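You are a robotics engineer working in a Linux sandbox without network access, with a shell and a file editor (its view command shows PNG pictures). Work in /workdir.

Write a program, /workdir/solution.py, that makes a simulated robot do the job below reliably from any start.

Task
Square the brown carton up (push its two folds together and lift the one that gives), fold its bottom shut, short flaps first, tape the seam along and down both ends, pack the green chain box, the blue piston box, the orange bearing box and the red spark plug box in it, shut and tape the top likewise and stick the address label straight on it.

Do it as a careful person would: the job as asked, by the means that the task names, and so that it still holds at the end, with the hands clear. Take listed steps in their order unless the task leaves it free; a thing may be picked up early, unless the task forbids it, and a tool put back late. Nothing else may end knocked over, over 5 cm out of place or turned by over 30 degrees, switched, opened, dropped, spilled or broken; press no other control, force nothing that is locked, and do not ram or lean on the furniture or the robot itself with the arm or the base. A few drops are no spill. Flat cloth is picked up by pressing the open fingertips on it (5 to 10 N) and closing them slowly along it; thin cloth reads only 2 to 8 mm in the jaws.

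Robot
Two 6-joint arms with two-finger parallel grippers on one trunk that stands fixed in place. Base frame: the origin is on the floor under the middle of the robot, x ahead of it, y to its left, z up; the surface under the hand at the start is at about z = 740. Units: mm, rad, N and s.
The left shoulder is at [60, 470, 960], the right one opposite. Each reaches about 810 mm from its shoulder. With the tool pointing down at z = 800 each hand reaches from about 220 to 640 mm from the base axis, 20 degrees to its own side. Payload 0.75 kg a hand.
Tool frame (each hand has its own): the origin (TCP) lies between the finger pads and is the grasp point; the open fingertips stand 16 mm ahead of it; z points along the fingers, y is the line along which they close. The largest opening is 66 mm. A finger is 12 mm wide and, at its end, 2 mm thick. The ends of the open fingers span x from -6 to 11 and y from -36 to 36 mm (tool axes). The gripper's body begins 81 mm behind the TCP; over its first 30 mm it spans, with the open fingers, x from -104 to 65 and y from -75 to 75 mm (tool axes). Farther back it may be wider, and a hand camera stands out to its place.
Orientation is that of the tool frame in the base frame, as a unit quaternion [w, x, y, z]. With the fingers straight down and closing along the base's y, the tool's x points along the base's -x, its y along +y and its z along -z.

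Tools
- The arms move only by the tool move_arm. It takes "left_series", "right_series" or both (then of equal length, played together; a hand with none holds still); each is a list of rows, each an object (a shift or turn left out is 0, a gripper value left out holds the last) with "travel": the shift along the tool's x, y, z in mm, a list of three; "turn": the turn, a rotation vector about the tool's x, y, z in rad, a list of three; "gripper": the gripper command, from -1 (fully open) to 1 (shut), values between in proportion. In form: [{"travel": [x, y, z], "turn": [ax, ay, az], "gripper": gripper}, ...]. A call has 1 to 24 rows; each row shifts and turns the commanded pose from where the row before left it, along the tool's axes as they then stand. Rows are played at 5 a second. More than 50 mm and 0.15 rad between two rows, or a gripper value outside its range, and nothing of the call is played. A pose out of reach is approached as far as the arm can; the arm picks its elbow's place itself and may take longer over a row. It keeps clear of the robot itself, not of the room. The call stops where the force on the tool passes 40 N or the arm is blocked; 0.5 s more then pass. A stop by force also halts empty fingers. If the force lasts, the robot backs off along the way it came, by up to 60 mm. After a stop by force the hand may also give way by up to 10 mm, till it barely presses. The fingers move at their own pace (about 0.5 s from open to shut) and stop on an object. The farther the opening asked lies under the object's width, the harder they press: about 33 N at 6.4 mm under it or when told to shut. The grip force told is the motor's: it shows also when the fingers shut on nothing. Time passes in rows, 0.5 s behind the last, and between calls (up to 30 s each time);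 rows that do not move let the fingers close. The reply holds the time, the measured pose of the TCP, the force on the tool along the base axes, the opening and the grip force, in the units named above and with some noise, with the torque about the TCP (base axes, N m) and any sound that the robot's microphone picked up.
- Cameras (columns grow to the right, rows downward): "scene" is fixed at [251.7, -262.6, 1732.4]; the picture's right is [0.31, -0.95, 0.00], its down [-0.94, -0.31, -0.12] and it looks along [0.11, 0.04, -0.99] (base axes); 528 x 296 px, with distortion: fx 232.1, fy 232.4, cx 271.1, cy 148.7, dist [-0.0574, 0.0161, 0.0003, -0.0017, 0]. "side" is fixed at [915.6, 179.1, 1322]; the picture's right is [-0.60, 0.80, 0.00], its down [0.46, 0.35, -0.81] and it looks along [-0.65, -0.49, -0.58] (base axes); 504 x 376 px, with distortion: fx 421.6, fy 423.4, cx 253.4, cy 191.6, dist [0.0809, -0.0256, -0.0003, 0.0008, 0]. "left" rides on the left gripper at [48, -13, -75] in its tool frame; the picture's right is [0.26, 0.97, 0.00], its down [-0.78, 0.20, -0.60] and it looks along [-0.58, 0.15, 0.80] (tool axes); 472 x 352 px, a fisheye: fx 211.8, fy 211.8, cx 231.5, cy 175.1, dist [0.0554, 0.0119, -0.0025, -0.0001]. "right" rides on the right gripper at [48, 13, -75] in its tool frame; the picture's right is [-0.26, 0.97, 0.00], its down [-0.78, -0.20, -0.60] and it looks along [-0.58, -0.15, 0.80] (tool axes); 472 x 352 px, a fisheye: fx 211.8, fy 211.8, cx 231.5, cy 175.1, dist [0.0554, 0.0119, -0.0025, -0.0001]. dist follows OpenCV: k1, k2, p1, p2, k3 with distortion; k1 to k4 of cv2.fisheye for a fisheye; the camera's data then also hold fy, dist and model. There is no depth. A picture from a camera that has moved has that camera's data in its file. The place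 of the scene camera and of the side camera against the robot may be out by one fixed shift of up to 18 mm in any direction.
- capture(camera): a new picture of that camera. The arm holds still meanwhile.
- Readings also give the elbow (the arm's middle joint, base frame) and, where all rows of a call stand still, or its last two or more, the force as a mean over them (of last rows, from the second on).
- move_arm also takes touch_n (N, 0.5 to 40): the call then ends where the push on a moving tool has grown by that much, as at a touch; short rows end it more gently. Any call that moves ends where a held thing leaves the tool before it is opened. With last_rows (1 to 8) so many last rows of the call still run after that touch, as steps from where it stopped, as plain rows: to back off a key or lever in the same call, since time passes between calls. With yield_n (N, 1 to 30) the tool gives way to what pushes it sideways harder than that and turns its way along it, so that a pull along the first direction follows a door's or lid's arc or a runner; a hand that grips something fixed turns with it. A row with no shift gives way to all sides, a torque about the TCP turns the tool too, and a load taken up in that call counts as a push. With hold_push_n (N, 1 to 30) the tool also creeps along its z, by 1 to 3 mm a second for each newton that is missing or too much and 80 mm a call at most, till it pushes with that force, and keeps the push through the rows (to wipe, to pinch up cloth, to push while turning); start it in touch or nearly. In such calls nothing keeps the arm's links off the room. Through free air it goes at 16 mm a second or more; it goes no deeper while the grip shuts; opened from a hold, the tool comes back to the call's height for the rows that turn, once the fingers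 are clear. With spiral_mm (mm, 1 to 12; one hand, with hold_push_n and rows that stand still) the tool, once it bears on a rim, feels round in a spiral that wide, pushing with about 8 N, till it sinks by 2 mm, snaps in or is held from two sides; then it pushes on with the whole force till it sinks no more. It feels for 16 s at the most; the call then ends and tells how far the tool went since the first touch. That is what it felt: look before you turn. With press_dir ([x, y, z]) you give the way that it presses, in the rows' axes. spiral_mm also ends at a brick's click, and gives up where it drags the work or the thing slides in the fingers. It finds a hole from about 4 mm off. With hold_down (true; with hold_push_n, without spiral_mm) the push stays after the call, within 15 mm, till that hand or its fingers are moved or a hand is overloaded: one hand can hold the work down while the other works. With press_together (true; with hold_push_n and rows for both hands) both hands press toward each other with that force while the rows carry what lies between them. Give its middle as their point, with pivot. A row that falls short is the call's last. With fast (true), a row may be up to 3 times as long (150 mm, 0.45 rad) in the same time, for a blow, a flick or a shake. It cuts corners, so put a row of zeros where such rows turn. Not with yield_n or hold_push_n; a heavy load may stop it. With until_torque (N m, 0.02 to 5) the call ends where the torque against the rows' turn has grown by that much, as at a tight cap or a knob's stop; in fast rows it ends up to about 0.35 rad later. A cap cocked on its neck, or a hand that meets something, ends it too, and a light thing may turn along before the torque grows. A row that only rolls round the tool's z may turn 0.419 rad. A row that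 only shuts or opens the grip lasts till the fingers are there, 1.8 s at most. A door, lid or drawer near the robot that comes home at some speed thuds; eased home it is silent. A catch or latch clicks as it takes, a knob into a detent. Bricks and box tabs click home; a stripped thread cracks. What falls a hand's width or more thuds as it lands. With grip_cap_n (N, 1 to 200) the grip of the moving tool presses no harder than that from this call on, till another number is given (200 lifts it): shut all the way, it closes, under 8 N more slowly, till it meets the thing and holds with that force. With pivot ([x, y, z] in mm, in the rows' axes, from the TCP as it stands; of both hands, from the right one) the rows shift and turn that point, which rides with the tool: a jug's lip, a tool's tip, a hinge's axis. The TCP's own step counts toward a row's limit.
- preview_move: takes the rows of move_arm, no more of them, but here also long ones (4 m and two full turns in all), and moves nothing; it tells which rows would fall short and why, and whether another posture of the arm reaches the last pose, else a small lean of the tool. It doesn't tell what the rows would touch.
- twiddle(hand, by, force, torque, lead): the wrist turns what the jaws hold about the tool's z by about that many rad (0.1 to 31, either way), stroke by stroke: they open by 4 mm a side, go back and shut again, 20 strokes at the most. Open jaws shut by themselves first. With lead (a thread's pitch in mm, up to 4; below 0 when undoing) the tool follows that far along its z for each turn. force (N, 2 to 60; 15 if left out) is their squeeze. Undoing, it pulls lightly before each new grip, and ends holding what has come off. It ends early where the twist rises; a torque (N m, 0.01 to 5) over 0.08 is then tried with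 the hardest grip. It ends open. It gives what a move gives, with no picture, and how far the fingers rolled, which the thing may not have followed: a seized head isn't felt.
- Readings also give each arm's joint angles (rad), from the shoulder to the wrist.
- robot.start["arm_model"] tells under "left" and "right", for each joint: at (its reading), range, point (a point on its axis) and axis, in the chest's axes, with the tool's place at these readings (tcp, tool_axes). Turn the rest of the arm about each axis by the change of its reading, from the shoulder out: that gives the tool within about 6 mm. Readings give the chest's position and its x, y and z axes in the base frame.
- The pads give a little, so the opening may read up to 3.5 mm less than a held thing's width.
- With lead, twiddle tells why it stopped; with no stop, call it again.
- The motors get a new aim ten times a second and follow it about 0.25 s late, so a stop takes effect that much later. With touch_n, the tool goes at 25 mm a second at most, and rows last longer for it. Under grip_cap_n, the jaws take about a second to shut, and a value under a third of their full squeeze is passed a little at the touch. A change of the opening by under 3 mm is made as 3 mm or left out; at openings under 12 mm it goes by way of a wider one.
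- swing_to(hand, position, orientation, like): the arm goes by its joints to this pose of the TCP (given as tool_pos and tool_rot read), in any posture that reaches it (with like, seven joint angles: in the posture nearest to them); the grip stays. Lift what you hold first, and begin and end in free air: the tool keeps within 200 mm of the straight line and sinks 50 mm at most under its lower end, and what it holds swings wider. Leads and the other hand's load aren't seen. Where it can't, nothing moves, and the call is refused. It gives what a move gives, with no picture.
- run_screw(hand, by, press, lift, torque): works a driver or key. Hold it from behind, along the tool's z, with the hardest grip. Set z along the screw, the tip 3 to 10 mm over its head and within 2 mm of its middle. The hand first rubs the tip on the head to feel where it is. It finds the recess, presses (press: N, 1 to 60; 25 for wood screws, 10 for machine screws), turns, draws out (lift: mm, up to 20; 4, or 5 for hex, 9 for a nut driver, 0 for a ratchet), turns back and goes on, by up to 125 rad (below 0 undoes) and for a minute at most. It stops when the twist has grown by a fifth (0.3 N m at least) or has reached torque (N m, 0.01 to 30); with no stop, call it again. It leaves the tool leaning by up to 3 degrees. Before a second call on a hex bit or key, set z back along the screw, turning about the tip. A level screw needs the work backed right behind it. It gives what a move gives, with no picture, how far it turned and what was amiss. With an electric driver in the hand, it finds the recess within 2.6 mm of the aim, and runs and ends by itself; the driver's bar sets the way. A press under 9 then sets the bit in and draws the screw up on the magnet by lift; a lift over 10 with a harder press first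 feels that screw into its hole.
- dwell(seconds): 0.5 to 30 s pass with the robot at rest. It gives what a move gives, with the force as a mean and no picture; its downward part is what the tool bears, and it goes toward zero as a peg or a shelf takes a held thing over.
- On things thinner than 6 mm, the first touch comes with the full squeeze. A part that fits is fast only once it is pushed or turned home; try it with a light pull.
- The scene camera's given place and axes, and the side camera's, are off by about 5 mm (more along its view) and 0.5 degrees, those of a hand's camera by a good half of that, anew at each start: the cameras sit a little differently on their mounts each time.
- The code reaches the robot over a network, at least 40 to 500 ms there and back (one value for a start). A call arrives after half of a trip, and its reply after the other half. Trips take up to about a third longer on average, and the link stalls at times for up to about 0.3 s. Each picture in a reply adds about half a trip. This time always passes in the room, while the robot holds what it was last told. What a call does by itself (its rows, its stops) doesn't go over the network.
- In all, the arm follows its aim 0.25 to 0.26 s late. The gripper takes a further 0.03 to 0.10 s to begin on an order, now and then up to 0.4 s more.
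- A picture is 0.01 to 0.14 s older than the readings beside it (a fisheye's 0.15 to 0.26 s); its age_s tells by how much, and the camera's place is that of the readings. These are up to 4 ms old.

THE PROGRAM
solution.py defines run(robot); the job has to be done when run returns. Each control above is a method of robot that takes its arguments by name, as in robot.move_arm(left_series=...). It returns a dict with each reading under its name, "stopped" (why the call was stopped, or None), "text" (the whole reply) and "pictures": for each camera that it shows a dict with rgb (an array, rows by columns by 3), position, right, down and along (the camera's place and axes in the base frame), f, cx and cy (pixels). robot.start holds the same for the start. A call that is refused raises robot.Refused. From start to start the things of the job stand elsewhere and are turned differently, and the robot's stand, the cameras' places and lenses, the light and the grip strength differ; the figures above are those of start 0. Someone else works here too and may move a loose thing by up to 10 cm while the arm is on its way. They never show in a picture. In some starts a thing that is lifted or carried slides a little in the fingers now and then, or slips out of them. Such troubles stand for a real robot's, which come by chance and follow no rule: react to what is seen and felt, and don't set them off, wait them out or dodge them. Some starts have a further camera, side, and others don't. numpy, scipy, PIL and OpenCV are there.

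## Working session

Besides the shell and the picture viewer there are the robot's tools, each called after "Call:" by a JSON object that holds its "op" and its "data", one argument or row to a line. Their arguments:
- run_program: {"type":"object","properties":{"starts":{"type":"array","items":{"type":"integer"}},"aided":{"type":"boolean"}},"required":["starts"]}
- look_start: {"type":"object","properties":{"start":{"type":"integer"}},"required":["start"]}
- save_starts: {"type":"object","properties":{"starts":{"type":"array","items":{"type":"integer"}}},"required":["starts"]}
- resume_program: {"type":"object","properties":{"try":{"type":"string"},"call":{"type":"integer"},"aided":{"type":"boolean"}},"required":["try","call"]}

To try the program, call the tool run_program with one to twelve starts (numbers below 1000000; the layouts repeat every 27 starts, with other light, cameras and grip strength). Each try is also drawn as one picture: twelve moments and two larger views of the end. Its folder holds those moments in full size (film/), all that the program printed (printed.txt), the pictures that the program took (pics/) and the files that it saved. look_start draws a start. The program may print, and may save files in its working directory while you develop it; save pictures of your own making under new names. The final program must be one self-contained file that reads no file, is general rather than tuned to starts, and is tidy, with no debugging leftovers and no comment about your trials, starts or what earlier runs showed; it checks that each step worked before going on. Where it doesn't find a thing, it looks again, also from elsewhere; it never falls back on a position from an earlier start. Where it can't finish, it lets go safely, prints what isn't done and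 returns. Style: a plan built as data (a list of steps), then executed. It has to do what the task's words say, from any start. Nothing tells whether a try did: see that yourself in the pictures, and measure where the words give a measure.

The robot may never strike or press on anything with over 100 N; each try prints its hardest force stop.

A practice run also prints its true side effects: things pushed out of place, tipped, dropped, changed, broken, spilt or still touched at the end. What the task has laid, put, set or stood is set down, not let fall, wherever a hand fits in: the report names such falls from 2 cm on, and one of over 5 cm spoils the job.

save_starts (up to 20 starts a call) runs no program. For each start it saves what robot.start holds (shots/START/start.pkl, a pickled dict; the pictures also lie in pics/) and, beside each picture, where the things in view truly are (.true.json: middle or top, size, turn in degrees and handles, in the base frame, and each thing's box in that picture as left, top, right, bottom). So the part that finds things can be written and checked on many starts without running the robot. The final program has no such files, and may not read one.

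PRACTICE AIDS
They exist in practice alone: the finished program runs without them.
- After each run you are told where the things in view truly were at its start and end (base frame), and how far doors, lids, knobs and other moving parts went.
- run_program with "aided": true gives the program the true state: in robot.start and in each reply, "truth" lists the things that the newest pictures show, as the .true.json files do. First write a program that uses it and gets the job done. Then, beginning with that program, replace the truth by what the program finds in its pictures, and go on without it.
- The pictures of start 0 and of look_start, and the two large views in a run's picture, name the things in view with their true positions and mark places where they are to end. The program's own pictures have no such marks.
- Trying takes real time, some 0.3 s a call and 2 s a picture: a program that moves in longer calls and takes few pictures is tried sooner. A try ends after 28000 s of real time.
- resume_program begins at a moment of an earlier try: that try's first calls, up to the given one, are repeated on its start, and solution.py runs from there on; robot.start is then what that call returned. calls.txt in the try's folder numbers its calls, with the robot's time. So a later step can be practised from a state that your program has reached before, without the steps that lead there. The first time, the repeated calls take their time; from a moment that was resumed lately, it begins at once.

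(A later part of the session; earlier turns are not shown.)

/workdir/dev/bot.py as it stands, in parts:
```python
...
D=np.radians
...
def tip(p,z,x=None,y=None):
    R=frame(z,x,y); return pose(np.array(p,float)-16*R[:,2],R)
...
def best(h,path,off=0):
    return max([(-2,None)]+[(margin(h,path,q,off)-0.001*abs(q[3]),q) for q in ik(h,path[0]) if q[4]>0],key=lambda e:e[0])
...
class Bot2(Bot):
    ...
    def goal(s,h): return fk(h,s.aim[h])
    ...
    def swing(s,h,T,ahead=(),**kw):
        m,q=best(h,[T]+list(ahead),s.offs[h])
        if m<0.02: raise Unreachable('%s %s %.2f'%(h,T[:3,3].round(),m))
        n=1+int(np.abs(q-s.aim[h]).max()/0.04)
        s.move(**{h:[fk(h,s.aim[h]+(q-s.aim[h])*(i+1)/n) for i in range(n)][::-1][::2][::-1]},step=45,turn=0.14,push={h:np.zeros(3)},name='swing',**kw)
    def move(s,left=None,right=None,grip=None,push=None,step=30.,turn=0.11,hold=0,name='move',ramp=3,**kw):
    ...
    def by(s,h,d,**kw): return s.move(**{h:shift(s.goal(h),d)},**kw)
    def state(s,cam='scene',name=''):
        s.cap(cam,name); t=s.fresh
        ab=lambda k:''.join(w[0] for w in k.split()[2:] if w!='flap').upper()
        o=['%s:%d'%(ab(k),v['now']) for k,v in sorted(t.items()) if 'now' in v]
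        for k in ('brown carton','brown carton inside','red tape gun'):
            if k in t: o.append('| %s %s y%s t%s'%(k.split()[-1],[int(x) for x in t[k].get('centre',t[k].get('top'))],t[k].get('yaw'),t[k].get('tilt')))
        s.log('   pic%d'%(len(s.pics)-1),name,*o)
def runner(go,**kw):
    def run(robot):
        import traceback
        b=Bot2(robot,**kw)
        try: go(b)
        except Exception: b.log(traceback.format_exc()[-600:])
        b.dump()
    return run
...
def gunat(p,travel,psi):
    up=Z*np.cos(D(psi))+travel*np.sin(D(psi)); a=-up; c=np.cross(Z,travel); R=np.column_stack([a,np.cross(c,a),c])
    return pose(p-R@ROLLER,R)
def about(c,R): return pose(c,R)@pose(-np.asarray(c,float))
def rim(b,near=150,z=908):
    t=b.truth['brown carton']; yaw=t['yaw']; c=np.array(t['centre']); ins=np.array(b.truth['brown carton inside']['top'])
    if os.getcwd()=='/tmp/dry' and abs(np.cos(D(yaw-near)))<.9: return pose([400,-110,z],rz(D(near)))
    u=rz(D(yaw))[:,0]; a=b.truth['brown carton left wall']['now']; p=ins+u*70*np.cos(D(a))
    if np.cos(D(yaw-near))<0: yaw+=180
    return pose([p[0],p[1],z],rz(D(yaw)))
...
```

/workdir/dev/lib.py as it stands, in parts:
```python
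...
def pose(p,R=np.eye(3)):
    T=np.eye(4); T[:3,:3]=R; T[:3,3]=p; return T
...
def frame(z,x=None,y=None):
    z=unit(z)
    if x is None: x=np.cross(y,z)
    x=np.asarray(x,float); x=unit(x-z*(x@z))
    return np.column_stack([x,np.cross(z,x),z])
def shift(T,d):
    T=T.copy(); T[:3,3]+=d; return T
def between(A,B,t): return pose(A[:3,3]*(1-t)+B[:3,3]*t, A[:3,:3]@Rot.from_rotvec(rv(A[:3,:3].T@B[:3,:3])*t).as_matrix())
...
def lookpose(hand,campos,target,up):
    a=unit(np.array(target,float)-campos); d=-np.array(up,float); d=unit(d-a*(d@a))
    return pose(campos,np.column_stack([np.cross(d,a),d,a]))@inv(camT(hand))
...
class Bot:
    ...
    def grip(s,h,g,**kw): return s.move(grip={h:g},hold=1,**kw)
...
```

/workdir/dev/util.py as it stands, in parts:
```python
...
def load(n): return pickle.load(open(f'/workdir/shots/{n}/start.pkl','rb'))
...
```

```bash
cd /workdir; cat dev/util.py dev/vis.py dev/truecam.py dev/cal.py; tail -n 40 runs/038_start19/log.txt | cut -c1-200; tail -n 50 runs/037_start19/log.txt | cut -c1-200
```

```text
import pickle, json, numpy as np, cv2
from PIL import Image
def load(n): return pickle.load(open(f'/workdir/shots/{n}/start.pkl','rb'))
def truth(n):
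    import glob
    d={}
    for f in glob.glob(f'/workdir/shots/{n}/pics/*.true.json'):
        for t in json.load(open(f))['things']: d.setdefault(t['name'],t)
    return d
def save(name,img,s=1):
    if s!=1: img=cv2.resize(img,None,fx=s,fy=s,interpolation=cv2.INTER_CUBIC)
    Image.fromarray(img).save('/workdir/v/'+name+'.png')
def grid(imgs,cols):
    h=max(i.shape[0] for i in imgs); w=max(i.shape[1] for i in imgs)
    rows=(len(imgs)+cols-1)//cols
    G=np.zeros((rows*h,cols*w,3),np.uint8)
    for k,i in enumerate(imgs):
        G[k//cols*h:k//cols*h+i.shape[0],k%cols*w:k%cols*w+i.shape[1]]=i
    return G
import glob,sys
def last(): return sorted(glob.glob('/workdir/runs/*'))[-1]
def dump(run=None): return pickle.load(open((run or last())+'/dump.pkl','rb'))
def show(name='a',cols=3,s=1,sel=None,run=None,cam=None,crop=None,flip=False):
    P=dump(run)['pics']; idx=[i for i in (range(len(P)) if sel is None else sel) if cam is None or P[i]['cam'] in cam]
    ims=[]
    for i in idx:
        im=P[i]['pic']['rgb'].copy()
        if flip and P[i]['cam'] in ('left','right'): im=im[::-1,::-1].copy()
        if crop: im=im[crop[1]:crop[3],crop[0]:crop[2]].copy()
        if s!=1: im=cv2.resize(im,None,fx=s,fy=s,interpolation=cv2.INTER_CUBIC if s>1 else cv2.INTER_AREA)
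        cv2.putText(im,'%d %s'%(i,P[i]['name']),(3,14),0,0.5,(255,255,0),1); ims.append(im)
    save(name,grid(ims,cols))
from lib import *
def lab(rgb,blur=0.7):
    im=cv2.cvtColor(rgb.astype(np.float32)/255,cv2.COLOR_RGB2Lab)
    return cv2.GaussianBlur(im,(0,0),blur)
def sample(im,uv):
    uv=np.asarray(uv,np.float32); sh=uv.shape[:-1]; n=int(np.prod(sh)); m=-(-n//512)*512
    f=np.zeros((m,2),np.float32); f[:n]=uv.reshape(-1,2)
    o=cv2.remap(im,f.reshape(-1,512,2),None,cv2.INTER_LINEAR,borderMode=cv2.BORDER_CONSTANT)
    return o.reshape(m,-1)[:n].reshape(sh+im.shape[2:])
def box_edges(T,size,eye):
    s=np.asarray(size,float)/2; e=(eye-T[:3,3])@T[:3,:3]; out=[]
    for a in range(3):
        b,c=(a+1)%3,(a+2)%3
        for i in (-1,1):
            for j in (-1,1):
                if i*e[b]>s[b] or j*e[c]>s[c]:
                    p=np.zeros((2,3)); p[:,a]=[-s[a],s[a]]; p[:,b]=i*s[b]; p[:,c]=j*s[c]; out.append(p@T[:3,:3].T+T[:3,3])
    return out
def dots(segs,step):
    P=[];D=[]
    for a,b in segs:
        L=np.linalg.norm(b-a); n=max(1,int(L/step)); t=(np.arange(n)+.5)/n
        P.append(a+(b-a)*t[:,None]); D.append(np.tile((b-a)/L,(n,1)))
    return np.concatenate(P),np.concatenate(D)
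def normals(cam,P,D,T=None):
    uv=cam.proj(P,T); t=cam.proj(P+D,T)-uv; t/=np.linalg.norm(t,axis=-1,keepdims=True)+1e-9
    return uv,np.stack([-t[...,1],t[...,0]],-1)
def draw(cam,segs,T=None,col=(0,255,255),im=None,s=1):
    im=cv2.resize(cam.rgb,None,fx=s,fy=s,interpolation=cv2.INTER_CUBIC) if im is None else im
    for a,b in segs:
        uv=(cam.proj(np.linspace(a,b,12),T)+.5)*s-.5
        cv2.polylines(im,[(uv*16).clip(-1e5,1e5).astype(np.int32)],False,col,1,cv2.LINE_AA,4)
    return im
from util import *; from vis import *
from scipy.optimize import least_squares
np.set_printoptions(suppress=True,precision=2,linewidth=200)
def scene_edges(tr,eye,carton=True):
    S=[]
    for k,t in tr.items():
        if k.endswith(' box'): S+=box_edges(pose(t['centre'],rz(np.radians(t['yaw']))),t['size'],eye)
        if k=='address label': S+=box_edges(pose(t['centre'],rz(np.radians(t['yaw']))),[76,114,0.01],eye)
        if k=='brown carton' and carton:
            T=pose(t['centre'],rz(np.radians(t['yaw'])))
            for a,b in [((-100,120,4),(240,120,8)),((-100,-120,4),(240,-120,8)),((-100,-120,4),(-100,120,4)),((240,-120,8),(240,120,8)),((40,50,9),(40,120,9)),((40,-50,9),(40,-120,9))]:
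                S.append(np.array([a,b],float)@T[:3,:3].T+T[:3,3])
    return S
def truecam(pic,tr,carton=True):
    c=Cam(pic); L=lab(c.rgb); S=scene_edges(tr,c.T[:3,3],carton); P,D=dots(S,5)
    dark=cv2.dilate(((L[...,0]<25)&(np.hypot(L[...,1],L[...,2])<8)).astype(np.uint8),np.ones((5,5)))
    ok=(1-dark).astype(np.float32); ok[:2]=0; ok[-2:]=0; ok[:,:2]=0; ok[:,-2:]=0
    G=np.dstack([cv2.Sobel(L,-1,1,0,ksize=1),cv2.Sobel(L,-1,0,1,ksize=1)])*ok[...,None]/2
    def T(x): return c.T@pose(x[:3]*200,Rot.from_rotvec(x[3:]).as_matrix())
    def resp(uv,n):
        gx=sample(G[...,:3].copy(),uv); gy=sample(G[...,3:].copy(),uv)
        g=np.linalg.norm(gx*n[...,:1]+gy*n[...,1:],axis=-1); return g/(g+4)
    best=(-1,None)
    g=np.radians(np.arange(-6,6.1,0.6)); 
    for rzv in np.radians(np.arange(-5,5.1,1.25)):
        for a in g:
            xs=[np.array([0,0,0,a,b,rzv]) for b in g]
            un=[normals(c,P[::2],D[::2],T(x)) for x in xs]
            sc=resp(np.array([u[0] for u in un]),np.array([u[1] for u in un])).sum(1); k=sc.argmax()
            if sc[k]>best[0]: best=(sc[k],xs[k])
    x=best[1]
    for r in (6,5,4,3,2,2):
        uv,n=normals(c,P,D,T(x)); o=np.arange(-r,r+.1,.25)
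        R=resp(uv[:,None]+n[:,None]*o[None,:,None],n[:,None]); R=R/(1-R)*np.exp(-o**2/(2*r*r)); k=R.argmax(1); w=R.max(1); w=np.clip(w,0,1.5)*((k>0)&(k<len(o)-1))
        tg=uv+n*o[k][:,None]
        s=least_squares(lambda x:np.r_[((c.proj(P,T(x))-tg)*n).sum(1)*w,x[:3]*10],x,loss='cauchy',f_scale=0.7); x=s.x
    return T(x),S,(w>0.5).sum(),np.median(np.abs(s.fun[:-3][w>0.5]))
if __name__=='__main__':
  out={};ims=[]
  for run in ['../runs/006_start19','../runs/006_start5']:
    tr={}
    for p in dump(run)['pics']: tr.update(p['truth'])
    for i,p in enumerate(dump(run)['pics']):
        Tc,S,n,e=truecam(p['pic'],tr); c=Cam(p['pic'])
        h=p['cam']; Tt=Tc@inv(inv(p['T'][h])@c.T); D=inv(p['T'][h])@Tt
        out[run,i]=(h,p['q'][h],p['T'][h],Tt,n,e)
        if i%4==0:
            print(h,p['q'][h],'dpos',(Tt[:3,3]-p['T'][h][:3,3]).round(1),'drot tool',np.degrees(rv(D[:3,:3])).round(1),n,e.round(2))
        if i%15==0: ims.append(draw(c,S,Tc,im=draw(c,S,col=(255,0,255))))
  pickle.dump(out,open('truecam.pkl','wb')); save('a',grid(ims,3))
from util import *; from vis import *
from scipy.optimize import least_squares
O=pickle.load(open('truecam.pkl','rb')); C={}
for run in ['../runs/006_start19','../runs/006_start5']:
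  for hand in SIDE:
    E=[v for (r,i),v in O.items() if r==run and v[0]==hand and v[4]>300]
    def err(A,B): return np.r_[A[:3,3]-B[:3,3],250*rv(A[:3,:3]@B[:3,:3].T)]/2.5
    def res(x):
        r=[err(T@inv(fk(h,q))@fk(h,q+x[:6])@pose(x[6:9],Rot.from_rotvec(x[9:12]).as_matrix()),Tt) for h,q,T,Tt,_,_ in E]
        return np.r_[np.ravel(r),x[:6]/0.04,x[6:9]/2,x[9:]/0.005]
    x=least_squares(res,np.zeros(12),loss='soft_l1').x; C[int(run.split('start')[1]),hand]=x; print(np.degrees(x[:6]).round(1),x[6:9].round(1),np.degrees(x[9:]).round(1))
pickle.dump(C,open('cal.pkl','wb'))
   pic0  BB:90 BT:-1 BW:90 FB:90 LB:90 LT:0 LW:89 RB:90 | carton [345, -175, 861] y-39.0 t90 | inside [390, -119, 906] y-39.0 tNone | gun [385, -123, 1075] y-40.0 t90
#154 302s/161 move L tip [328 -63 941] e[ 1 -2  0] F[  5 -12  -3] w50.4 heard: rip
   pic1  BB:90 BT:0 BW:90 FB:90 LB:90 LT:0 LW:89 RB:90 | carton [345, -172, 861] y-39.0 t90 | inside [391, -117, 906] y-39.0 tNone | gun [383, -120, 1074] y-40.0 t90
#156 305s/167 move L tip [387  43 942] e[ 1 -1  1] F[  5 -10  -2] w0.0
#157 311s/182 swing L tip [443   3 927] e[ 1 -1  2] F[-10  11  -2] w0.0
#158 317s/194 swing L tip [471 -49 945] e[2 0 3] F[-12  12  -1] w0.0
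#159 319s/199 swing L tip [478 -61 961] e[ 1 -1  3] F[-17  14  -2] w0.0
#160 321s/204 move L tip [ 445 -102  917] e[ 0 -3  3] F[ 2 -1  4] w0.0
#161 323s/207 move L tip [ 445 -103  916] e[ 0 -4  1] F[ 9 -8 18] w0.0
   pic2  BB:90 BT:0 BW:90 FB:90 LB:90 LW:89 RB:90 RW:89 | carton [345, -172, 861] y-39.0 t90 | inside [391, -117, 906] y-39.0 tNone | gun [382, -120, 1074] y-40.0 t90
#163 330s/222 move R tip [ 241   29 1081] e[0 1 0] F[  0 -14  -4] w22.2 heard: rip, rip, rip
#164 331s/226 move R tip [ 225   43 1071] e[ 0  2 -2] F[  1 -19  -5] w22.2
   pic3  BB:90 BT:0 BW:90 FB:90 LB:90 LW:89 RB:90 RW:89 | carton [345, -172, 861] y-39.0 t90 | inside [391, -117, 906] y-39.0 tNone | gun [255, -5, 1051] y-41.0 t88
#166 334s/231 move R tip [ 226   45 1069] e[ 7 -1 -3] F[  0 -18  -5] w22.2
#167 335s/235 move R tip [ 230   44 1069] e[14 -4  2] F[  0 -17  -6] w21.9
#168 336s/238 move R tip [ 232   43 1068] e[18 -6  6] F[-1  4  4] w21.9
   pic4  BB:90 BT:0 BW:90 FB:90 LB:90 LW:89 RB:90 RW:89 | carton [345, -172, 861] y-39.0 t90 | inside [391, -117, 906] y-39.0 tNone | gun [262, -5, 1049] y-42.0 t89
#170 339s/245 move R tip [ 236   44 1049] e[21 -5 13] F[-1 12 10] w23.7 heard: rip
#171 341s/250 move R tip [ 238   43 1026] e[23 -6 20] F[-1  6 10] w28.8
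   pic5  BB:90 BT:0 BW:90 FB:90 LB:90 LW:89 RB:90 RW:89 | carton [345, -173, 861] y-39.0 t90 | inside [390, -118, 906] y-39.0 tNone | gun [269, -11, 1025] y-47.0 t69
#173 343s/256 move R tip [ 270   15 1051] e[ 29 -13  22] F[ 0 11 10] w30.9
   pic6  BB:90 BT:0 BW:90 FB:90 LB:90 LW:89 RB:90 RW:89 | carton [345, -173, 861] y-39.0 t90 | inside [390, -118, 906] y-39.0 tNone | gun [299, -40, 1042] y-49.0 t68
#175 346s/262 move R tip [ 297   -8 1073] e[ 30 -16  27] F[ 1  9 12] w33.3
   pic7  BB:90 BT:0 BW:90 FB:90 LB:90 LW:89 RB:90 RW:89 | carton [345, -173, 861] y-39.0 t90 | inside [390, -118, 906] y-39.0 tNone | gun [322, -65, 1054] y-52.0 t68
#177 348s/269 move R tip [ 323  -31 1075] e[ 31 -18  22] F[ 4  9 11] w29.7 heard: snap
   pic8  BB:90 BT:-2 BW:90 FB:90 LB:90 LW:89 RB:90 RW:89 | carton [342, -176, 861] y-39.0 t90 | inside [388, -120, 906] y-39.0 tNone | gun [331, -102, 1054] y-72.0 t60
#179 352s/279 move R tip [ 230   36 1040] e[-1  0 -1] F[ -1 -14  -8] w18.6
   pic9  BB:90 BT:1 BW:90 FB:90 LB:90 LW:89 RB:90 RW:89 | carton [346, -172, 861] y-39.0 t90 | inside [392, -116, 906] y-39.0 tNone | gun [230, -27, 999] y-66.0 t76
#181 355s/287 move R tip [ 216   48 1092] e[0 0 1] F[  0 -17 -11] w18.6
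   pic10  BB:90 BT:1 BW:90 FB:90 LB:90 LW:89 RB:90 RW:89 | carton [346, -172, 861] y-39.0 t90 | inside [391, -116, 906] y-39.0 tNone | gun [216, -14, 1051] y-66.0 t76
#118 229s/62 move L tip [427 -68 985] e[2 0 0] F[ 1 -2 -6] w0.0 R tip [ 345 -177  986] e[1 0 1] F[6 6 0] w0.0
   pic0  BB:49 BT:1 BW:89 FB:48 FT:1 LB:86 LW:90 RB:86 RW:90 | carton [347, -171, 861] y-39.0 t90 | inside [393, -115, 906] y-39.0 tNone
#120 233s/68 swing R tip [ 387 -484  902] e[-4 -1 -1] F[1 0 4] w65.7
#121 239s/74 swing L tip [388 -67 974] e[-1 -1 -1] F[ 10 -15   2] w50.4
#122 245s/80 swing L tip [359 -69 983] e[ 1 -1 -2] F[  8 -16   1] w50.4
#123 248s/85 swing L tip [339 -71 996] e[ 1 -1 -2] F[  6 -16   1] w50.4
#124 250s/87 move L tip [340 -73 959] e[ 1 -2  1] F[1 0 4] w50.4
#125 252s/91 move L tip [337 -73 914] e[-2 -2 -2] F[-2  2 22] w49.2
   pic1  BB:90 BW:90 FB:90 FT:4 LB:90 LT:0 LW:89 RB:90 | carton [345, -174, 861] y-39.0 t90 | inside [390, -118, 906] y-39.0 tNone | gun [439, -456, 769] y10.0 t0
   pic2  BB:90 BW:90 FB:90 FT:4 LB:90 LT:0 LW:89 RB:90 | carton [345, -174, 861] y-39.0 t90 | inside [390, -118, 906] y-39.0 tNone | gun [439, -456, 769] y10.0 t0
#128 257s/103 move R tip [ 389 -485  751] e[-2 -2 -2] F[ 0 -1  2] w65.7
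#129 259s/106 move R tip [ 388 -486  751] e[-3 -3 -2] F[-2 -1  3] w21.9
#130 264s/119 move R tip [ 388 -486 1031] e[-2 -3 -2] F[  1  -1 -10] w21.9
{'name': 'red tape gun', 'centre': [424.0, -460.0, 994.0], 'size': [307.0, 125.0, 58.0], 'yaw': 8.0, 'tilt': 57, 'foot_top_z': [849.0, 1139.0], 'handles': [[377.0, -484.0, 1073.0]]}
[[ 5.500e-01  1.000e-02  8.400e-01 -6.536e+01]
 [ 2.000e-02 -1.000e+00 -0.000e+00 -2.031e+01]
 [ 8.400e-01  2.000e-02 -5.500e-01 -3.720e+00]
 [ 0.000e+00  0.000e+00  0.000e+00  1.000e+00]]
#134 272s/140 swing R tip [ 486 -345 1070] e[ 0  0 -1] F[-6 -3 -7] w21.9
#135 277s/151 swing R tip [ 510 -199 1113] e[-2  2  0] F[-11  -7 -11] w21.9
   pic6  BB:90 BW:90 FB:90 FT:4 LB:90 LT:0 LW:89 RB:90 | carton [345, -175, 861] y-39.0 t90 | inside [390, -119, 906] y-39.0 tNone | gun [515, -228, 1063] y-46.0 t89
#137 280s/160 move R tip [ 513 -207 1054] e[ 2 -5 -2] F[17  5  0] w21.9
#138 282s/165 move R tip [ 507 -198 1054] e[-4  3 -3] F[12  1 -3] w22.2
   pic7  BB:90 BW:90 FB:90 FT:4 LB:90 LT:0 LW:89 RB:90 | carton [345, -175, 861] y-39.0 t90 | inside [390, -119, 906] y-39.0 tNone | gun [509, -224, 1000] y-49.0 t89
#141 286s/177 move R tip [ 506 -197 1096] e[-4  3  1] F[-10 -10 -11] w22.2
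   pic9  BB:90 BW:90 FB:90 FT:4 LB:90 LT:0 LW:89 RB:90 | carton [345, -175, 861] y-39.0 t90 | inside [390, -119, 906] y-39.0 tNone | gun [509, -222, 1041] y-35.0 t90
#143 288s/183 move R tip [ 496 -187 1108] e[-3  5 -6] F[  5  -2 -10] w22.2
#144 289s/187 move R tip [ 486 -181 1113] e[-1  2 -7] F[15  5  3] w22.2
#145 290s/190 move R tip [ 476 -175 1113] e[ 2 -4 -9] F[15  7  1] w22.2
#146 293s/198 move R tip [ 427 -135 1125] e[ 0 -2  3] F[8 5 6] w22.8 heard: rip, rip
   pic10  BB:90 BW:90 FB:90 FT:4 LB:90 LT:0 LW:89 RB:90 | carton [345, -175, 861] y-39.0 t90 | inside [390, -119, 906] y-39.0 tNone | gun [438, -167, 1075] y-38.0 t90
   pic11  BB:90 BW:90 FB:90 FT:4 LB:90 LT:0 LW:89 RB:90 | carton [345, -175, 861] y-39.0 t90 | inside [390, -119, 906] y-39.0 tNone | gun [438, -167, 1075] y-38.0 t90
#149 298s/211 move R tip [ 374  -90 1126] e[ 2 -2  4] F[-4 -8 -3] w22.5 heard: rip, rip
   pic12  BB:90 BW:90 FB:90 FT:4 LB:90 LT:0 LW:89 RB:90 | carton [345, -175, 861] y-39.0 t90 | inside [390, -119, 906] y-39.0 tNone | gun [385, -123, 1075] y-40.0 t89
   pic13  BB:90 BW:90 FB:90 FT:4 LB:90 LT:0 LW:89 RB:90 | carton [345, -175, 861] y-39.0 t90 | inside [390, -119, 906] y-39.0 tNone | gun [385, -123, 1075] y-40.0 t89
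['brown carton', 'green chain box', 'brown carton inside', 'blue piston box', 'orange bearing box', 'red spark plug box', 'address label', 'brown carton left bottom flap', 'brown carton left wall', 'b
```

```bash
cd /workdir; cat runs/037_start19/solution.py; cat runs/036_start19/solution.py; cat runs/035_start19/solution.py; cat runs/033_start19/solution.py; nproc; free -g
```

```text
import sys; sys.path.insert(0,'/workdir/dev')
from bot import *
G=pose([439,-456,769],rz(D(10)))
hold=pose([-52,-18,0],frame(-Z,x=X))
def go(b):
    K=rim(b); t=K[:3,0]; w=K[:3,1]
    b.move(left=shift(b.goal('left'),Z*70-w*50),right=shift(b.goal('right'),Z*70+w*50),push={h:0*Z for h in SIDE},step=15,hold=1); b.state(); K=rim(b); t=K[:3,0]
    T=G@hold
    b.swing('right',shift(T,Z*150),[T],grip={'right':-1})
    Hd=lambda h:K@tip([70,0,h],[-np.sin(D(42)),0,-np.cos(D(42))],x=[-1,0,0])
    b.swing('left',Hd(90),[Hd(0)],grip={'left':g(50)}); b.move(left=Hd(50),step=15); b.move(left=Hd(8),step=8,push={'left':-Z*18},ramp=5,hold=1); b.state(); b.state('side')
    b.move(right=T,step=15,hold=1); b.grip('right',1)
    b.by('right',Z*280,step=15,hold=3); b.cap('right'); b.cap('side'); b.cap('scene'); t=b.truth['red tape gun']; b.log(t)
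    H=inv(pose(t['centre'],rz(D(t['yaw']))@ry(D(t['tilt']))))@b.at('right'); b.log(H.round(2))
    if t['tilt']<5: H=pose([-60.5,-19.7,0],ry(D(-54))@frame(-Z,x=X))
    b.mem['H']=H
    b.mem['loadright']=(3.5,(inv(H)@[20,-5,0,1])[:3],(inv(H)@np.r_[ROLLER,1])[:3])
    K=rim(b); t=K[:3,0]
    T=lambda s,h,psi:gunat(K[:3,3]+t*s+Z*h,t,psi)@H
    b.swing('right',T(-150,10,10),[T(-114,-45,0),T(40,18,10)]); b.state('side')
    b.move(right=[T(-135,-45,0),T(-116,-45,0)],step=12); b.move(push={'right':t*5},hold=3); b.state('side'); b.cap('left')
    b.move(right=[T(-114,-6,0)],step=8,hold=1); b.state('side')
    for a in (30,60,90): b.move(right=T(-102-12*np.cos(D(a)),6+12*np.sin(D(a)),a/9),push={'right':6*(t*np.cos(D(a))-Z*np.sin(D(a)))},hold=1,ramp=1)
    b.move(right=T(-40,18,10),step=8,hold=1); b.state('side'); b.state()
    b.move(right=T(30,18,10),step=8,hold=1); b.state('side'); b.state(); b.cap('left'); b.log(list(b.fresh))
run=runner(go,start=19,resume=('036_start19',117))
import sys; sys.path.insert(0,'/workdir/dev')
from bot import *
def go(b):
    b.state(); K=rim(b); b.log(K[:3,3])
    ks=[(-45,110,5,42,30),(-62,85,5,40,30),(-62,70,0,40,30),(-30,56,10,40,30),(0,56,8,40,30),(25,56,8,40,30),(50,56,6,40,30),(70,56,4,40,30),(90,54,3,40,30)]
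    b.move(left=shift(b.goal('left'),Y*100+Z*30),right=shift(b.goal('right'),-Y*60-X*40+Z*30))
    stroke(b,K,'w',ks,swing=True); stroke(b,K,'w',ks[1:3]); b.state(); stroke(b,K,'w',ks[3:5],3); b.state(); stroke(b,K,'w',ks[5:7],6); b.state(); stroke(b,K,'w',ks[7:],9); b.state(); b.state('side')
run=runner(go,start=19,resume=('035_start19',102))
import sys; sys.path.insert(0,'/workdir/dev')
from bot import *
g=lambda w:1-2*w/66
def stroke(b,K,axis,ks,force=0,swing=False,opening=60):
    W={};P={}
    for h,s in (('left',1),('right',-1)):
        o=K[:3,0]*s if axis=='t' else -K[:3,1]*s; hinge=K[:3,3]+(o*100 if axis=='t' else o*72+Z*4); W[h]=[]
        for phi,r,off,tl,tr in ks:
            a=D(phi); e=-o*np.sin(a)+Z*np.cos(a); m=o*np.cos(a)+Z*np.sin(a); tl=D(tl if s>0 else tr)
            az=rz(D(100))[:,0] if (h,axis)==('left','w') else o
            W[h].append(tip(hinge+e*r+m*off,-az*np.sin(tl)-Z*np.cos(tl),x=-az))
        P[h]=-m*force
    if swing:
        for h in ('right','left'): b.swing(h,W[h][0],W[h][1:],grip={h:g(opening if axis=='t' else 0)})
    else: b.move(**W,push=P,step=10,hold=1,ramp=5)
def go(b):
    b.state(); K=rim(b); b.log(K[:3,3])
    ks=[(0,100,-40,42,20),(0,50,-36,40,20),(-20,52,-18,38,20),(-40,52,-8,32,20),(-60,52,-4,30,20),(-78,52,-2,30,20)]
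    stroke(b,K,'w',ks,swing=True); stroke(b,K,'w',ks[1:2]); b.state(); stroke(b,K,'w',ks[2:4],-5); b.state(); stroke(b,K,'w',ks[4:],-7); b.state(); b.state('side')
    stroke(b,K,'w',[ks[4],ks[3],(-20,55,-22,38,20),(0,100,-20,42,20)]); b.state(); K=rim(b)
    b.move(left=shift(b.goal('left'),Y*100+Z*20))
    ks=[(0,100,35,25,-15),(0,58,35,25,-8),(0,58,10,25,0),(25,56,8,25,0),(50,54,6,22,0),(75,52,4,20,0),(100,50,2,15,0),(120,48,2,15,0),(140,48,2,15,0)]
    stroke(b,K,'t',ks,swing=True); stroke(b,K,'t',ks[1:3]); stroke(b,K,'t',ks[3:5],4); b.state(); stroke(b,K,'t',ks[5:7],6); b.state(); stroke(b,K,'t',ks[7:],6); b.state(); b.state('side')
    stroke(b,K,'t',[ks[7],ks[6],ks[5],(20,110,0,25,-5)]); b.state(); b.state('side')
run=runner(go,start=19,resume=('033_start19',74))
import sys; sys.path.insert(0,'/workdir/dev')
from bot import *
u=-Y; n=X; A=np.array([317,21,946.])
def P(p,s,t=35):
    return pose(p,frame(s*u*np.sin(D(t))-Z*np.cos(D(t)),x=s*u))
g=lambda w:1-2*w/66
L=lambda d=0*Z:P(A+u*45+d,1)
R=lambda th,d=0*Z:P(A+u*(155+140*np.cos(D(th)))+n*140*np.sin(D(th))+d,-1)
def go(b):
    b.move(right=[R(t,Z*50) for t in (146,151)],step=20,hold=1); b.state()
    b.move(right=[R(t,Z*50) for t in (140,125,110,90)],step=20,hold=1)
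    b.move(left=L(Z*20),right=R(90,Z*20),step=10,hold=1); b.state()
    b.move(grip={'right':g(20),'left':g(20)},hold=2); b.move(left=shift(b.goal('left'),Z*50),right=shift(b.goal('right'),Z*50)); b.by('left',Y*150+Z*30); b.state()
    K=rim(b,-90); c=K[:3,3]; k0=np.degrees(rv(K[:3,:3])[2])
    T=K@pose([0,-72,55],frame(-Z,x=-X))
    way=[shift(T,Z*20)]+[shift(about(c,rz(D((-30-k0)*k)))@T,Z*20+k*(np.array([395,-110,908])-c)) for k in np.linspace(.2,1,5)]
    b.swing('right',shift(T,Z*70),[T]+way,grip={'right':0}); b.move(right=T,step=12,hold=1); b.grip('right',1)
    b.move(right=way,step=15,hold=1)
    b.by('right',-Z*19,step=8,hold=1)
    b.move(grip={'right':0},hold=2); b.by('right',Z*70); b.state()
    K=rim(b); b.log(K[:3,3])
    def F(s,d,h,tl):
        return K@tip([s*(97-d),0,h],[-s*np.sin(D(tl)),0,-np.cos(D(tl))],x=[-s,0,0])
    def both(*ks): return dict(left=[F(1,d,h,tl) for d,h,tl,tr in ks],right=[F(-1,d,h,tr) for d,h,tl,tr in ks])
    ks=[(-35,100,25,-15),(-35,58,25,-8),(-5,58,25,0),(22,56,25,0),(34,42,20,0),(36,15,15,0),(30,0,15,0),(28,-22,15,0)]
    W=both(*ks); t=K[:3,0]
    for h in ('right','left'): b.swing(h,W[h][0],W[h][1:],grip={h:g(60)})
    b.move(**both(*ks[1:3]),step=15); b.state(); b.move(**both(*ks[3:5]),push={'left':-3*t-2*Z,'right':3*t-2*Z},step=8,hold=1); b.state()
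    b.move(**both(ks[5]),push={h:-Z*6 for h in SIDE},step=8,hold=1); b.state()
    b.move(grip={'left':1,'right':1},hold=2)
    b.move(**both(*ks[6:]),push={h:-Z*10 for h in SIDE},step=8,hold=1); b.state(); b.state('side')
    b.move(**both(ks[6],(20,100,25,-5)),push={h:-Z*0 for h in SIDE},step=15,hold=1); b.state(); b.state('side')
run=runner(go,start=19,resume=('019_start19',57))
2
               total        used        free      shared  buff/cache   available
Mem:               3           0           3           0           0           3
Swap:              0           0           0
```

View /workdir/start0/pics/000_scene.png

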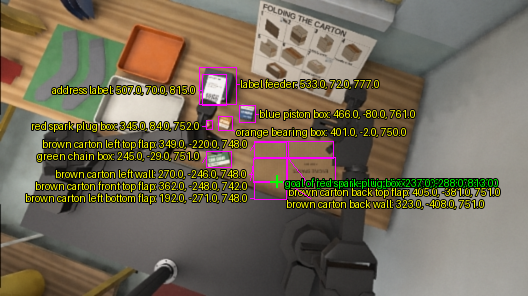

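View /workdir/start0/pics/000_side.png

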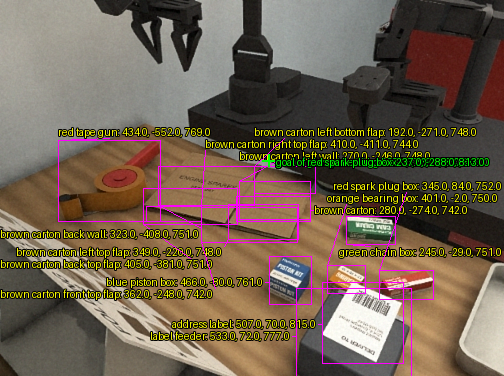

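```bash
cd /workdir; ls v | head -50; ls runs/038_start19 runs/038_start19/film; cat shots/19/pics/000_scene.true.json | python3 -c "
import json,sys
for t in json.load(sys.stdin)['things']: print(t)"
```

```text
a.png
b.png
s0.png
scenes.png
truth.txt
runs/038_start19:
calls.txt
dump.pkl
film
film.png
log.txt
pics
printed.txt
solution.py

runs/038_start19/film:
00_226s.png
01_239s.png
02_252s.png
03_266s.png
04_280s.png
05_298s.png
06_300s.png
07_303s.png
08_319s.png
09_336s.png
10_355s.png
11_356s.png
{'name': 'brown carton', 'centre': [405.0, -80.0, 742.0], 'size': [200.0, 101.0, 4.0], 'yaw': -90.0, 'tilt': 0, 'foot_top_z': [740.0, 743.0]}
{'name': 'green chain box', 'centre': [299.0, 87.0, 751.0], 'size': [90.0, 50.0, 22.0], 'yaw': -84.0, 'tilt': 0, 'foot_top_z': [740.0, 762.0], 'box': [306, 144, 339, 169]}
{'name': 'brown carton inside', 'top': [360.0, -80.0, 813.0], 'size': [188.0, 128.0], 'yaw': -90.0}
{'name': 'blue piston box', 'centre': [319.0, 219.0, 761.0], 'size': [54.0, 54.0, 42.0], 'yaw': 156.0, 'tilt': 0, 'foot_top_z': [740.0, 782.0], 'box': [346, 166, 375, 194]}
{'name': 'orange bearing box', 'centre': [482.0, 279.0, 750.0], 'size': [46.0, 46.0, 20.0], 'yaw': -90.0, 'tilt': 0, 'foot_top_z': [740.0, 760.0], 'box': [351, 228, 370, 250]}
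{'name': 'red spark plug box', 'centre': [361.0, 304.0, 752.0], 'size': [85.0, 24.0, 24.0], 'yaw': 171.0, 'tilt': 0, 'foot_top_z': [740.0, 764.0], 'box': [370, 191, 392, 219]}
{'name': 'address label', 'centre': [550.0, 220.0, 815.0], 'size': [76.0, 114.0, 0.0], 'yaw': -90.0, 'tilt': 0, 'foot_top_z': [814.0, 816.0], 'box': [313, 226, 356, 279]}
{'name': 'brown carton left bottom flap', 'centre': [323.0, -50.0, 748.0], 'handles': [[295.0, -72.0, 749.0]], 'moves': 'turns', 'axis': [0.0, -1.0, 0.03], 'pivot': [358.0, -50.0, 748.0], 'now': 0.0, 'shut_open': [90.0, 0.0], 'box': [256, 127, 303, 164]}
{'name': 'brown carton front bottom flap', 'centre': [319.0, -80.0, 742.0], 'handles': [[291.0, -48.0, 742.0]], 'moves': 'turns', 'axis': [0.0, 1.0, 0.0], 'pivot': [354.0, -80.0, 742.0], 'now': 0.0, 'shut_open': [90.0, 0.0], 'box': [255, 126, 303, 159]}
{'name': 'brown carton left wall', 'centre': [405.0, -50.0, 748.0], 'moves': 'turns', 'axis': [-1.0, 0.0, 0.0], 'pivot': [405.0, -120.0, 749.0], 'now': 2.0, 'shut_open': [90.0, 0.0], 'box': [241, 146, 294, 192]}
{'name': 'brown carton back bottom flap', 'centre': [319.0, -220.0, 751.0], 'handles': [[291.0, -252.0, 751.0]], 'moves': 'turns', 'axis': [0.0, -1.0, 0.0], 'pivot': [354.0, -220.0, 751.0], 'now': 0.0, 'shut_open': [90.0, 0.0], 'box': [200, 101, 263, 135]}
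{'name': 'brown carton left top flap', 'centre': [487.0, -50.0, 748.0], 'handles': [[515.0, -50.0, 748.0]], 'moves': 'turns', 'axis': [0.0, 1.0, -0.03], 'pivot': [452.0, -50.0, 748.0], 'now': 0.0, 'shut_open': [90.0, 0.0], 'box': [230, 172, 281, 213]}
{'name': 'brown carton back wall', 'centre': [405.0, -220.0, 751.0], 'moves': 'turns', 'axis': [-1.0, 0.0, 0.0], 'pivot': [405.0, -320.0, 749.0], 'now': 178.0, 'shut_open': [90.0, 0.0], 'box': [183, 119, 255, 174]}
{'name': 'brown carton front top flap', 'centre': [491.0, -80.0, 742.0], 'handles': [[519.0, -80.0, 742.0]], 'moves': 'turns', 'axis': [0.0, -1.0, 0.0], 'pivot': [456.0, -80.0, 742.0], 'now': 0.0, 'shut_open': [90.0, 0.0], 'box': [212, 174, 280, 214]}
{'name': 'brown carton back top flap', 'centre': [491.0, -220.0, 751.0], 'handles': [[519.0, -220.0, 751.0]], 'moves': 'turns', 'axis': [0.0, 1.0, 0.0], 'pivot': [456.0, -220.0, 751.0], 'now': 0.0, 'shut_open': [90.0, 0.0], 'box': [173, 147, 239, 193]}
{'name': 'label feeder', 'centre': [576.0, 220.0, 777.0], 'size': [120.0, 118.0, 75.0], 'yaw': -90.0, 'tilt': 0, 'foot_top_z': [740.0, 815.0], 'box': [299, 232, 358, 293]}
```

```bash
cd /workdir; ls -l --time-style=full-iso runs/006_start19/log.txt runs/006_start5/log.txt runs/006_start19/solution.py runs/006_start5/solution.py; tail -n 2 runs/006_start19/log.txt | cut -c1-100
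cat > solution.py <<'E'
import sys; sys.path.insert(0,'/workdir/dev')
from bot import *
G=pose([439,-456,769],rz(D(10)))
def go(b):
    b.state(); K=rim(b); t=K[:3,0]; w=K[:3,1]; H=b.mem['H']
    T=lambda s,h,psi:gunat(K[:3,3]+t*s+Z*h-w*8,t,psi)@H
    b.move(right=[T(-135,-55,-12),T(-116,-55,-12)],step=12); b.move(push={'right':t*8},hold=3); b.state()
    for h in (-40,-25,-10): b.move(right=T(-114,h,-12),step=8,hold=1)
    b.move(right=T(-114,6,-12),step=8,hold=1); b.state()
    b.move(right=T(-112,24,-12),push={'right':t*5},step=8,hold=1)
    b.move(right=T(-95,20,-10),push={'right':t*3-Z*6},step=8,hold=1); b.state()
    b.move(right=T(-40,18,0),step=8,hold=1)
    b.move(right=T(30,18,0),step=8,hold=1); b.state()
    b.move(left=shift(b.goal('left'),Z*25+t*15),push={'left':Z*0},step=10,hold=1)
    az=rz(D(85))[:,0]
    L=lambda d,h:tip(K[:3,3]-t*30-w*(50+d)+Z*h,-az*np.sin(D(50))-Z*np.cos(D(50)),x=-az)
    b.move(left=shift(b.goal('left'),-w*120+t*20),grip={'left':1})
    b.swing('left',L(50,50),[L(0,6)]); b.move(left=[L(0,30),L(0,6)],step=12); b.move(push={'left':-Z*15},hold=3); b.state()
    b.move(right=T(85,18,10),step=8,hold=1); b.state()
    b.move(right=T(108,18,25),push={'right':t*3-Z*5},step=8,hold=1); b.state()
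    b.move(right=T(122,10,45),push={'right':t*3-Z*4},step=8,hold=1); b.state()
    b.move(right=T(120,-10,58),push={'right':-Z*3},step=8,hold=1); b.state()
    b.move(right=T(114,-15,60),push={'right':-t*7-Z*3},step=8,hold=1); b.state()
    for h in (-35,-55): b.move(right=T(114,h,60),step=8,hold=1); b.state()
    for p in (45,35,25,15): b.move(right=T(102+max(12,25.4*np.cos(D(p))-12.5*np.sin(D(p))),-55,p),push={'right':-t*5-Z*2},hold=2); b.state()
    b.move(right=T(150,-55,20),push={'right':Z*0},step=10,hold=1); b.state()
    b.move(right=T(160,50,20),step=15,hold=1); b.state()
    b.move(left=L(30,60),push={'left':Z*0},step=15); b.move(left=L(180,100))
    B=lambda tilt,h:shift(G,Z*h)@about([140,0,-29],ry(D(tilt)))
    b.move(right=T(0,90,10))
    b.swing('right',B(35,120)@H,[B(35,0)@H]); b.state(); b.move(right=B(35,0)@H,step=15); b.state()
    b.mem['loadright']=(0,Z*0,Z*0)
    grasp=pose(H[:3,3],frame(-Z,x=X))
    b.move(right=[B(35*(1-k),0)@between(H,grasp,k) for k in (.25,.5,.75,1)],step=12,hold=1); b.state()
    b.grip('right',-1); b.by('right',Z*150); b.state()
    c=K[:3,3]
    for p,tg in ((c-t*230+Z*90+w*40,c-t*100-Z*30),(c+t*200+Z*130+w*20,c+t*100-Z*30)):
        b.by('right',Z*max(0,1060-b.goal('right')[2,3])+X)
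        o=[(best('right',[P],b.offs['right'])[0],i,P) for i,P in enumerate(lookpose('right',p,tg,rz(D(a))[:,0]) for a in range(0,360,30))]
        P=max(o)[2]; b.swing('right',P,hold=2); b.cap('right')
run=runner(go,start=19,resume=('037_start19',135))
E
python3 dev/dry.py 8
```

```text
-rw-r--r-- 1 agent agent 10862 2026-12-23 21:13:37.647126069 +0000 runs/006_start19/log.txt
-rw-r--r-- 1 agent agent  1132 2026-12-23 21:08:12.243999987 +0000 runs/006_start19/solution.py
-rw-r--r-- 1 agent agent 11067 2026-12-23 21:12:27.845977465 +0000 runs/006_start5/log.txt
-rw-r--r-- 1 agent agent  1132 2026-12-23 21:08:08.679140842 +0000 runs/006_start5/solution.py
247.3 move
     left [ 344.9   70.7 1024.6] err [-0.96 -1.54 -5.27] rot [ 0.6  0.8 -0.3] F [ 0.19 -1.61  3.82] 
  File "/workdir/dev/bot.py", line 85, in move
    q2=s.solve(h,T,q); sg=np.clip(sg+(q2-q)/0.002,-1,1); q=q2; qc=s.order(h,q,sg,p0+(s.push[h]-p0)*f); P[h].append((q,sg,qc,fk(h,qc)))
  File "/workdir/dev/bot.py", line 51, in solve
    if not S: raise Unreachable('%s %s'%(h,T[:3,3].round()))
              ^^^^^^^^^^^^^^^^^^^^^^^^^^^^^^^^^^^^^^^^^^^^^^
bot.Unreachable: left [ 559.   53. 1018.]
```

```bash
cd /workdir; sed -i "s/b.move(left=L(180,100))/b.by('left',Y*150+Z*40)/" solution.py; python3 dev/dry.py 8
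```

```text
#196 100s/0 move R tip [ 385 -487  912] e[ 6  1 13] F[0 0 0] w0.0 
   pic22  BB:90 BT:1 BW:90 FB:90 FT:4 LB:90 LT:0 LW:89 RB:90 RT:-1 RW:90 | carton [345, -175, 861] y-39.0 t90 | inside [390, -119, 906] y-39.0 tNone | gun [515, -229, 1062] y-46.0 t89
#198 102s/0 move R tip [ 380 -487 1058] e[ 0  1 14] F[0 0 0] w0.0 
#199 107s/0 swing R tip [ 512 -221  934] e[-1  3  4] F[0 0 0] w0.0 
#201 109s/0 move R tip [ 513 -221 1073] e[-2  2 22] F[0 0 0] w0.0 
#202 114s/0 swing R tip [265 -21 959] e[-1  1 14] F[0 0 0] w0.0 
#203 116s/0 swing R tip [265 -21 959] e[-1  1 14] F[0 0 0] w0.0 
```

Call:
{"op": "resume_program", "data": {
  "try": "037_start19",
  "call": 135,
  "aided": true
}}

```text
start 19: the program ran to its end; ended at 411 s after 69 calls; force stops 0; side effects: none; picture: runs/039_start19/film.png
truly, at the start (base frame, mm): brown carton middle [405.0, -80.0, 742.0], turned -90.0 degrees; green chain box middle [299.0, 87.0, 751.0], turned -84.0 degrees; brown carton inside top [360.0, -80.0, 813.0], turned -90.0 degrees; blue piston box middle [319.0, 219.0, 761.0], turned 156.0 degrees; orange bearing box middle [482.0, 279.0, 750.0], turned -90.0 degrees; red spark plug box middle [361.0, 304.0, 752.0], turned 171.0 degrees; address label middle [550.0, 220.0, 815.0], turned -90.0 degrees; brown carton left bottom flap middle [323.0, -50.0, 748.0], turned to 0.0 degrees (shut 90.0, open 0.0); brown carton front bottom flap middle [319.0, -80.0, 742.0], turned to 0.0 degrees (shut 90.0, open 0.0); brown carton left wall middle [405.0, -50.0, 748.0], turned to 2.0 degrees (shut 90.0, open 0.0); brown carton back bottom flap middle [319.0, -220.0, 751.0], turned to 0.0 degrees (shut 90.0, open 0.0); brown carton left top flap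 middle [487.0, -50.0, 748.0], turned to 0.0 degrees (shut 90.0, open 0.0); brown carton back wall middle [405.0, -220.0, 751.0], turned to 178.0 degrees (shut 90.0, open 0.0); brown carton front top flap middle [491.0, -80.0, 742.0], turned to 0.0 degrees (shut 90.0, open 0.0); brown carton back top flap middle [491.0, -220.0, 751.0], turned to 0.0 degrees (shut 90.0, open 0.0); label feeder middle [576.0, 220.0, 777.0], turned -90.0 degrees
truly, at the end (base frame, mm): brown carton middle [347.0, -173.0, 861.0], turned -39.0 degrees; green chain box middle [299.0, 87.0, 751.0], turned -84.0 degrees; brown carton inside top [392.0, -117.0, 906.0], turned -39.0 degrees; blue piston box middle [319.0, 219.0, 761.0], turned 156.0 degrees; orange bearing box middle [482.0, 279.0, 750.0], turned -90.0 degrees; red spark plug box middle [361.0, 304.0, 752.0], turned 171.0 degrees; address label middle [550.0, 220.0, 815.0], turned -90.0 degrees; brown carton left bottom flap middle [341.0, -76.0, 908.0], turned to 90.0 degrees (shut 90.0, open 0.0); brown carton left wall middle [313.0, -53.0, 861.0], turned to 89.7 degrees (shut 90.0, open 0.0); brown carton front bottom flap middle [369.0, -145.0, 912.0], turned to 90.2 degrees (shut 90.0, open 0.0); brown carton back bottom flap middle [415.0, -89.0, 912.0], turned to 90.3 degrees (shut 90.0, open 0.0); brown carton left top flap middle [313.0, -53.0, 779.0], turned to -0.4 degrees (shut 90.0, open 0.0); brown carton back wall middle [438.0, -62.0, 861.0], turned to 90.3 degrees (shut 90.0, open 0.0); brown carton right bottom flap middle [444.0, -159.0, 908.0], turned to 90.0 degrees (shut 90.0, open 0.0); brown carton back top flap middle [437.0, -62.0, 775.0], turned to 0.4 degrees (shut 90.0, open 0.0); brown carton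 right wall middle [471.0, -181.0, 861.0], turned to 89.7 degrees (shut 90.0, open 0.0)
truly, parts that move: brown carton left bottom flap turns from 90 (shut) to 0 (open) degrees: 0 at the start, 0 to 90 on the way, 90 at the end; brown carton front bottom flap turns from 90 (shut) to 0 (open) degrees: 0 at the start, 0 to 90.4 on the way, 90.2 at the end; brown carton left wall turns from 90 (shut) to 0 (open) degrees: 2 at the start, 2 to 90.1 on the way, 89.7 at the end; brown carton back bottom flap turns from 90 (shut) to 0 (open) degrees: 0 at the start, 0 to 90.3 on the way, 90.3 at the end; brown carton left top flap turns from 90 (shut) to 0 (open) degrees: 0 at the start, -0.5 to 0 on the way, -0.4 at the end; brown carton back wall turns from 90 (shut) to 0 (open) degrees: 178 at the start, 89.9 to 178 on the way, 90.3 at the end; brown carton front top flap turns from 90 (shut) to 0 (open) degrees: 0 at the start, 0 to 1.9 on the way, 1.9 at the end; brown carton back top flap turns from 90 (shut) to 0 (open) degrees: 0 at the start, -1.9 to 1.4 on the way, 0.4 at the end
```

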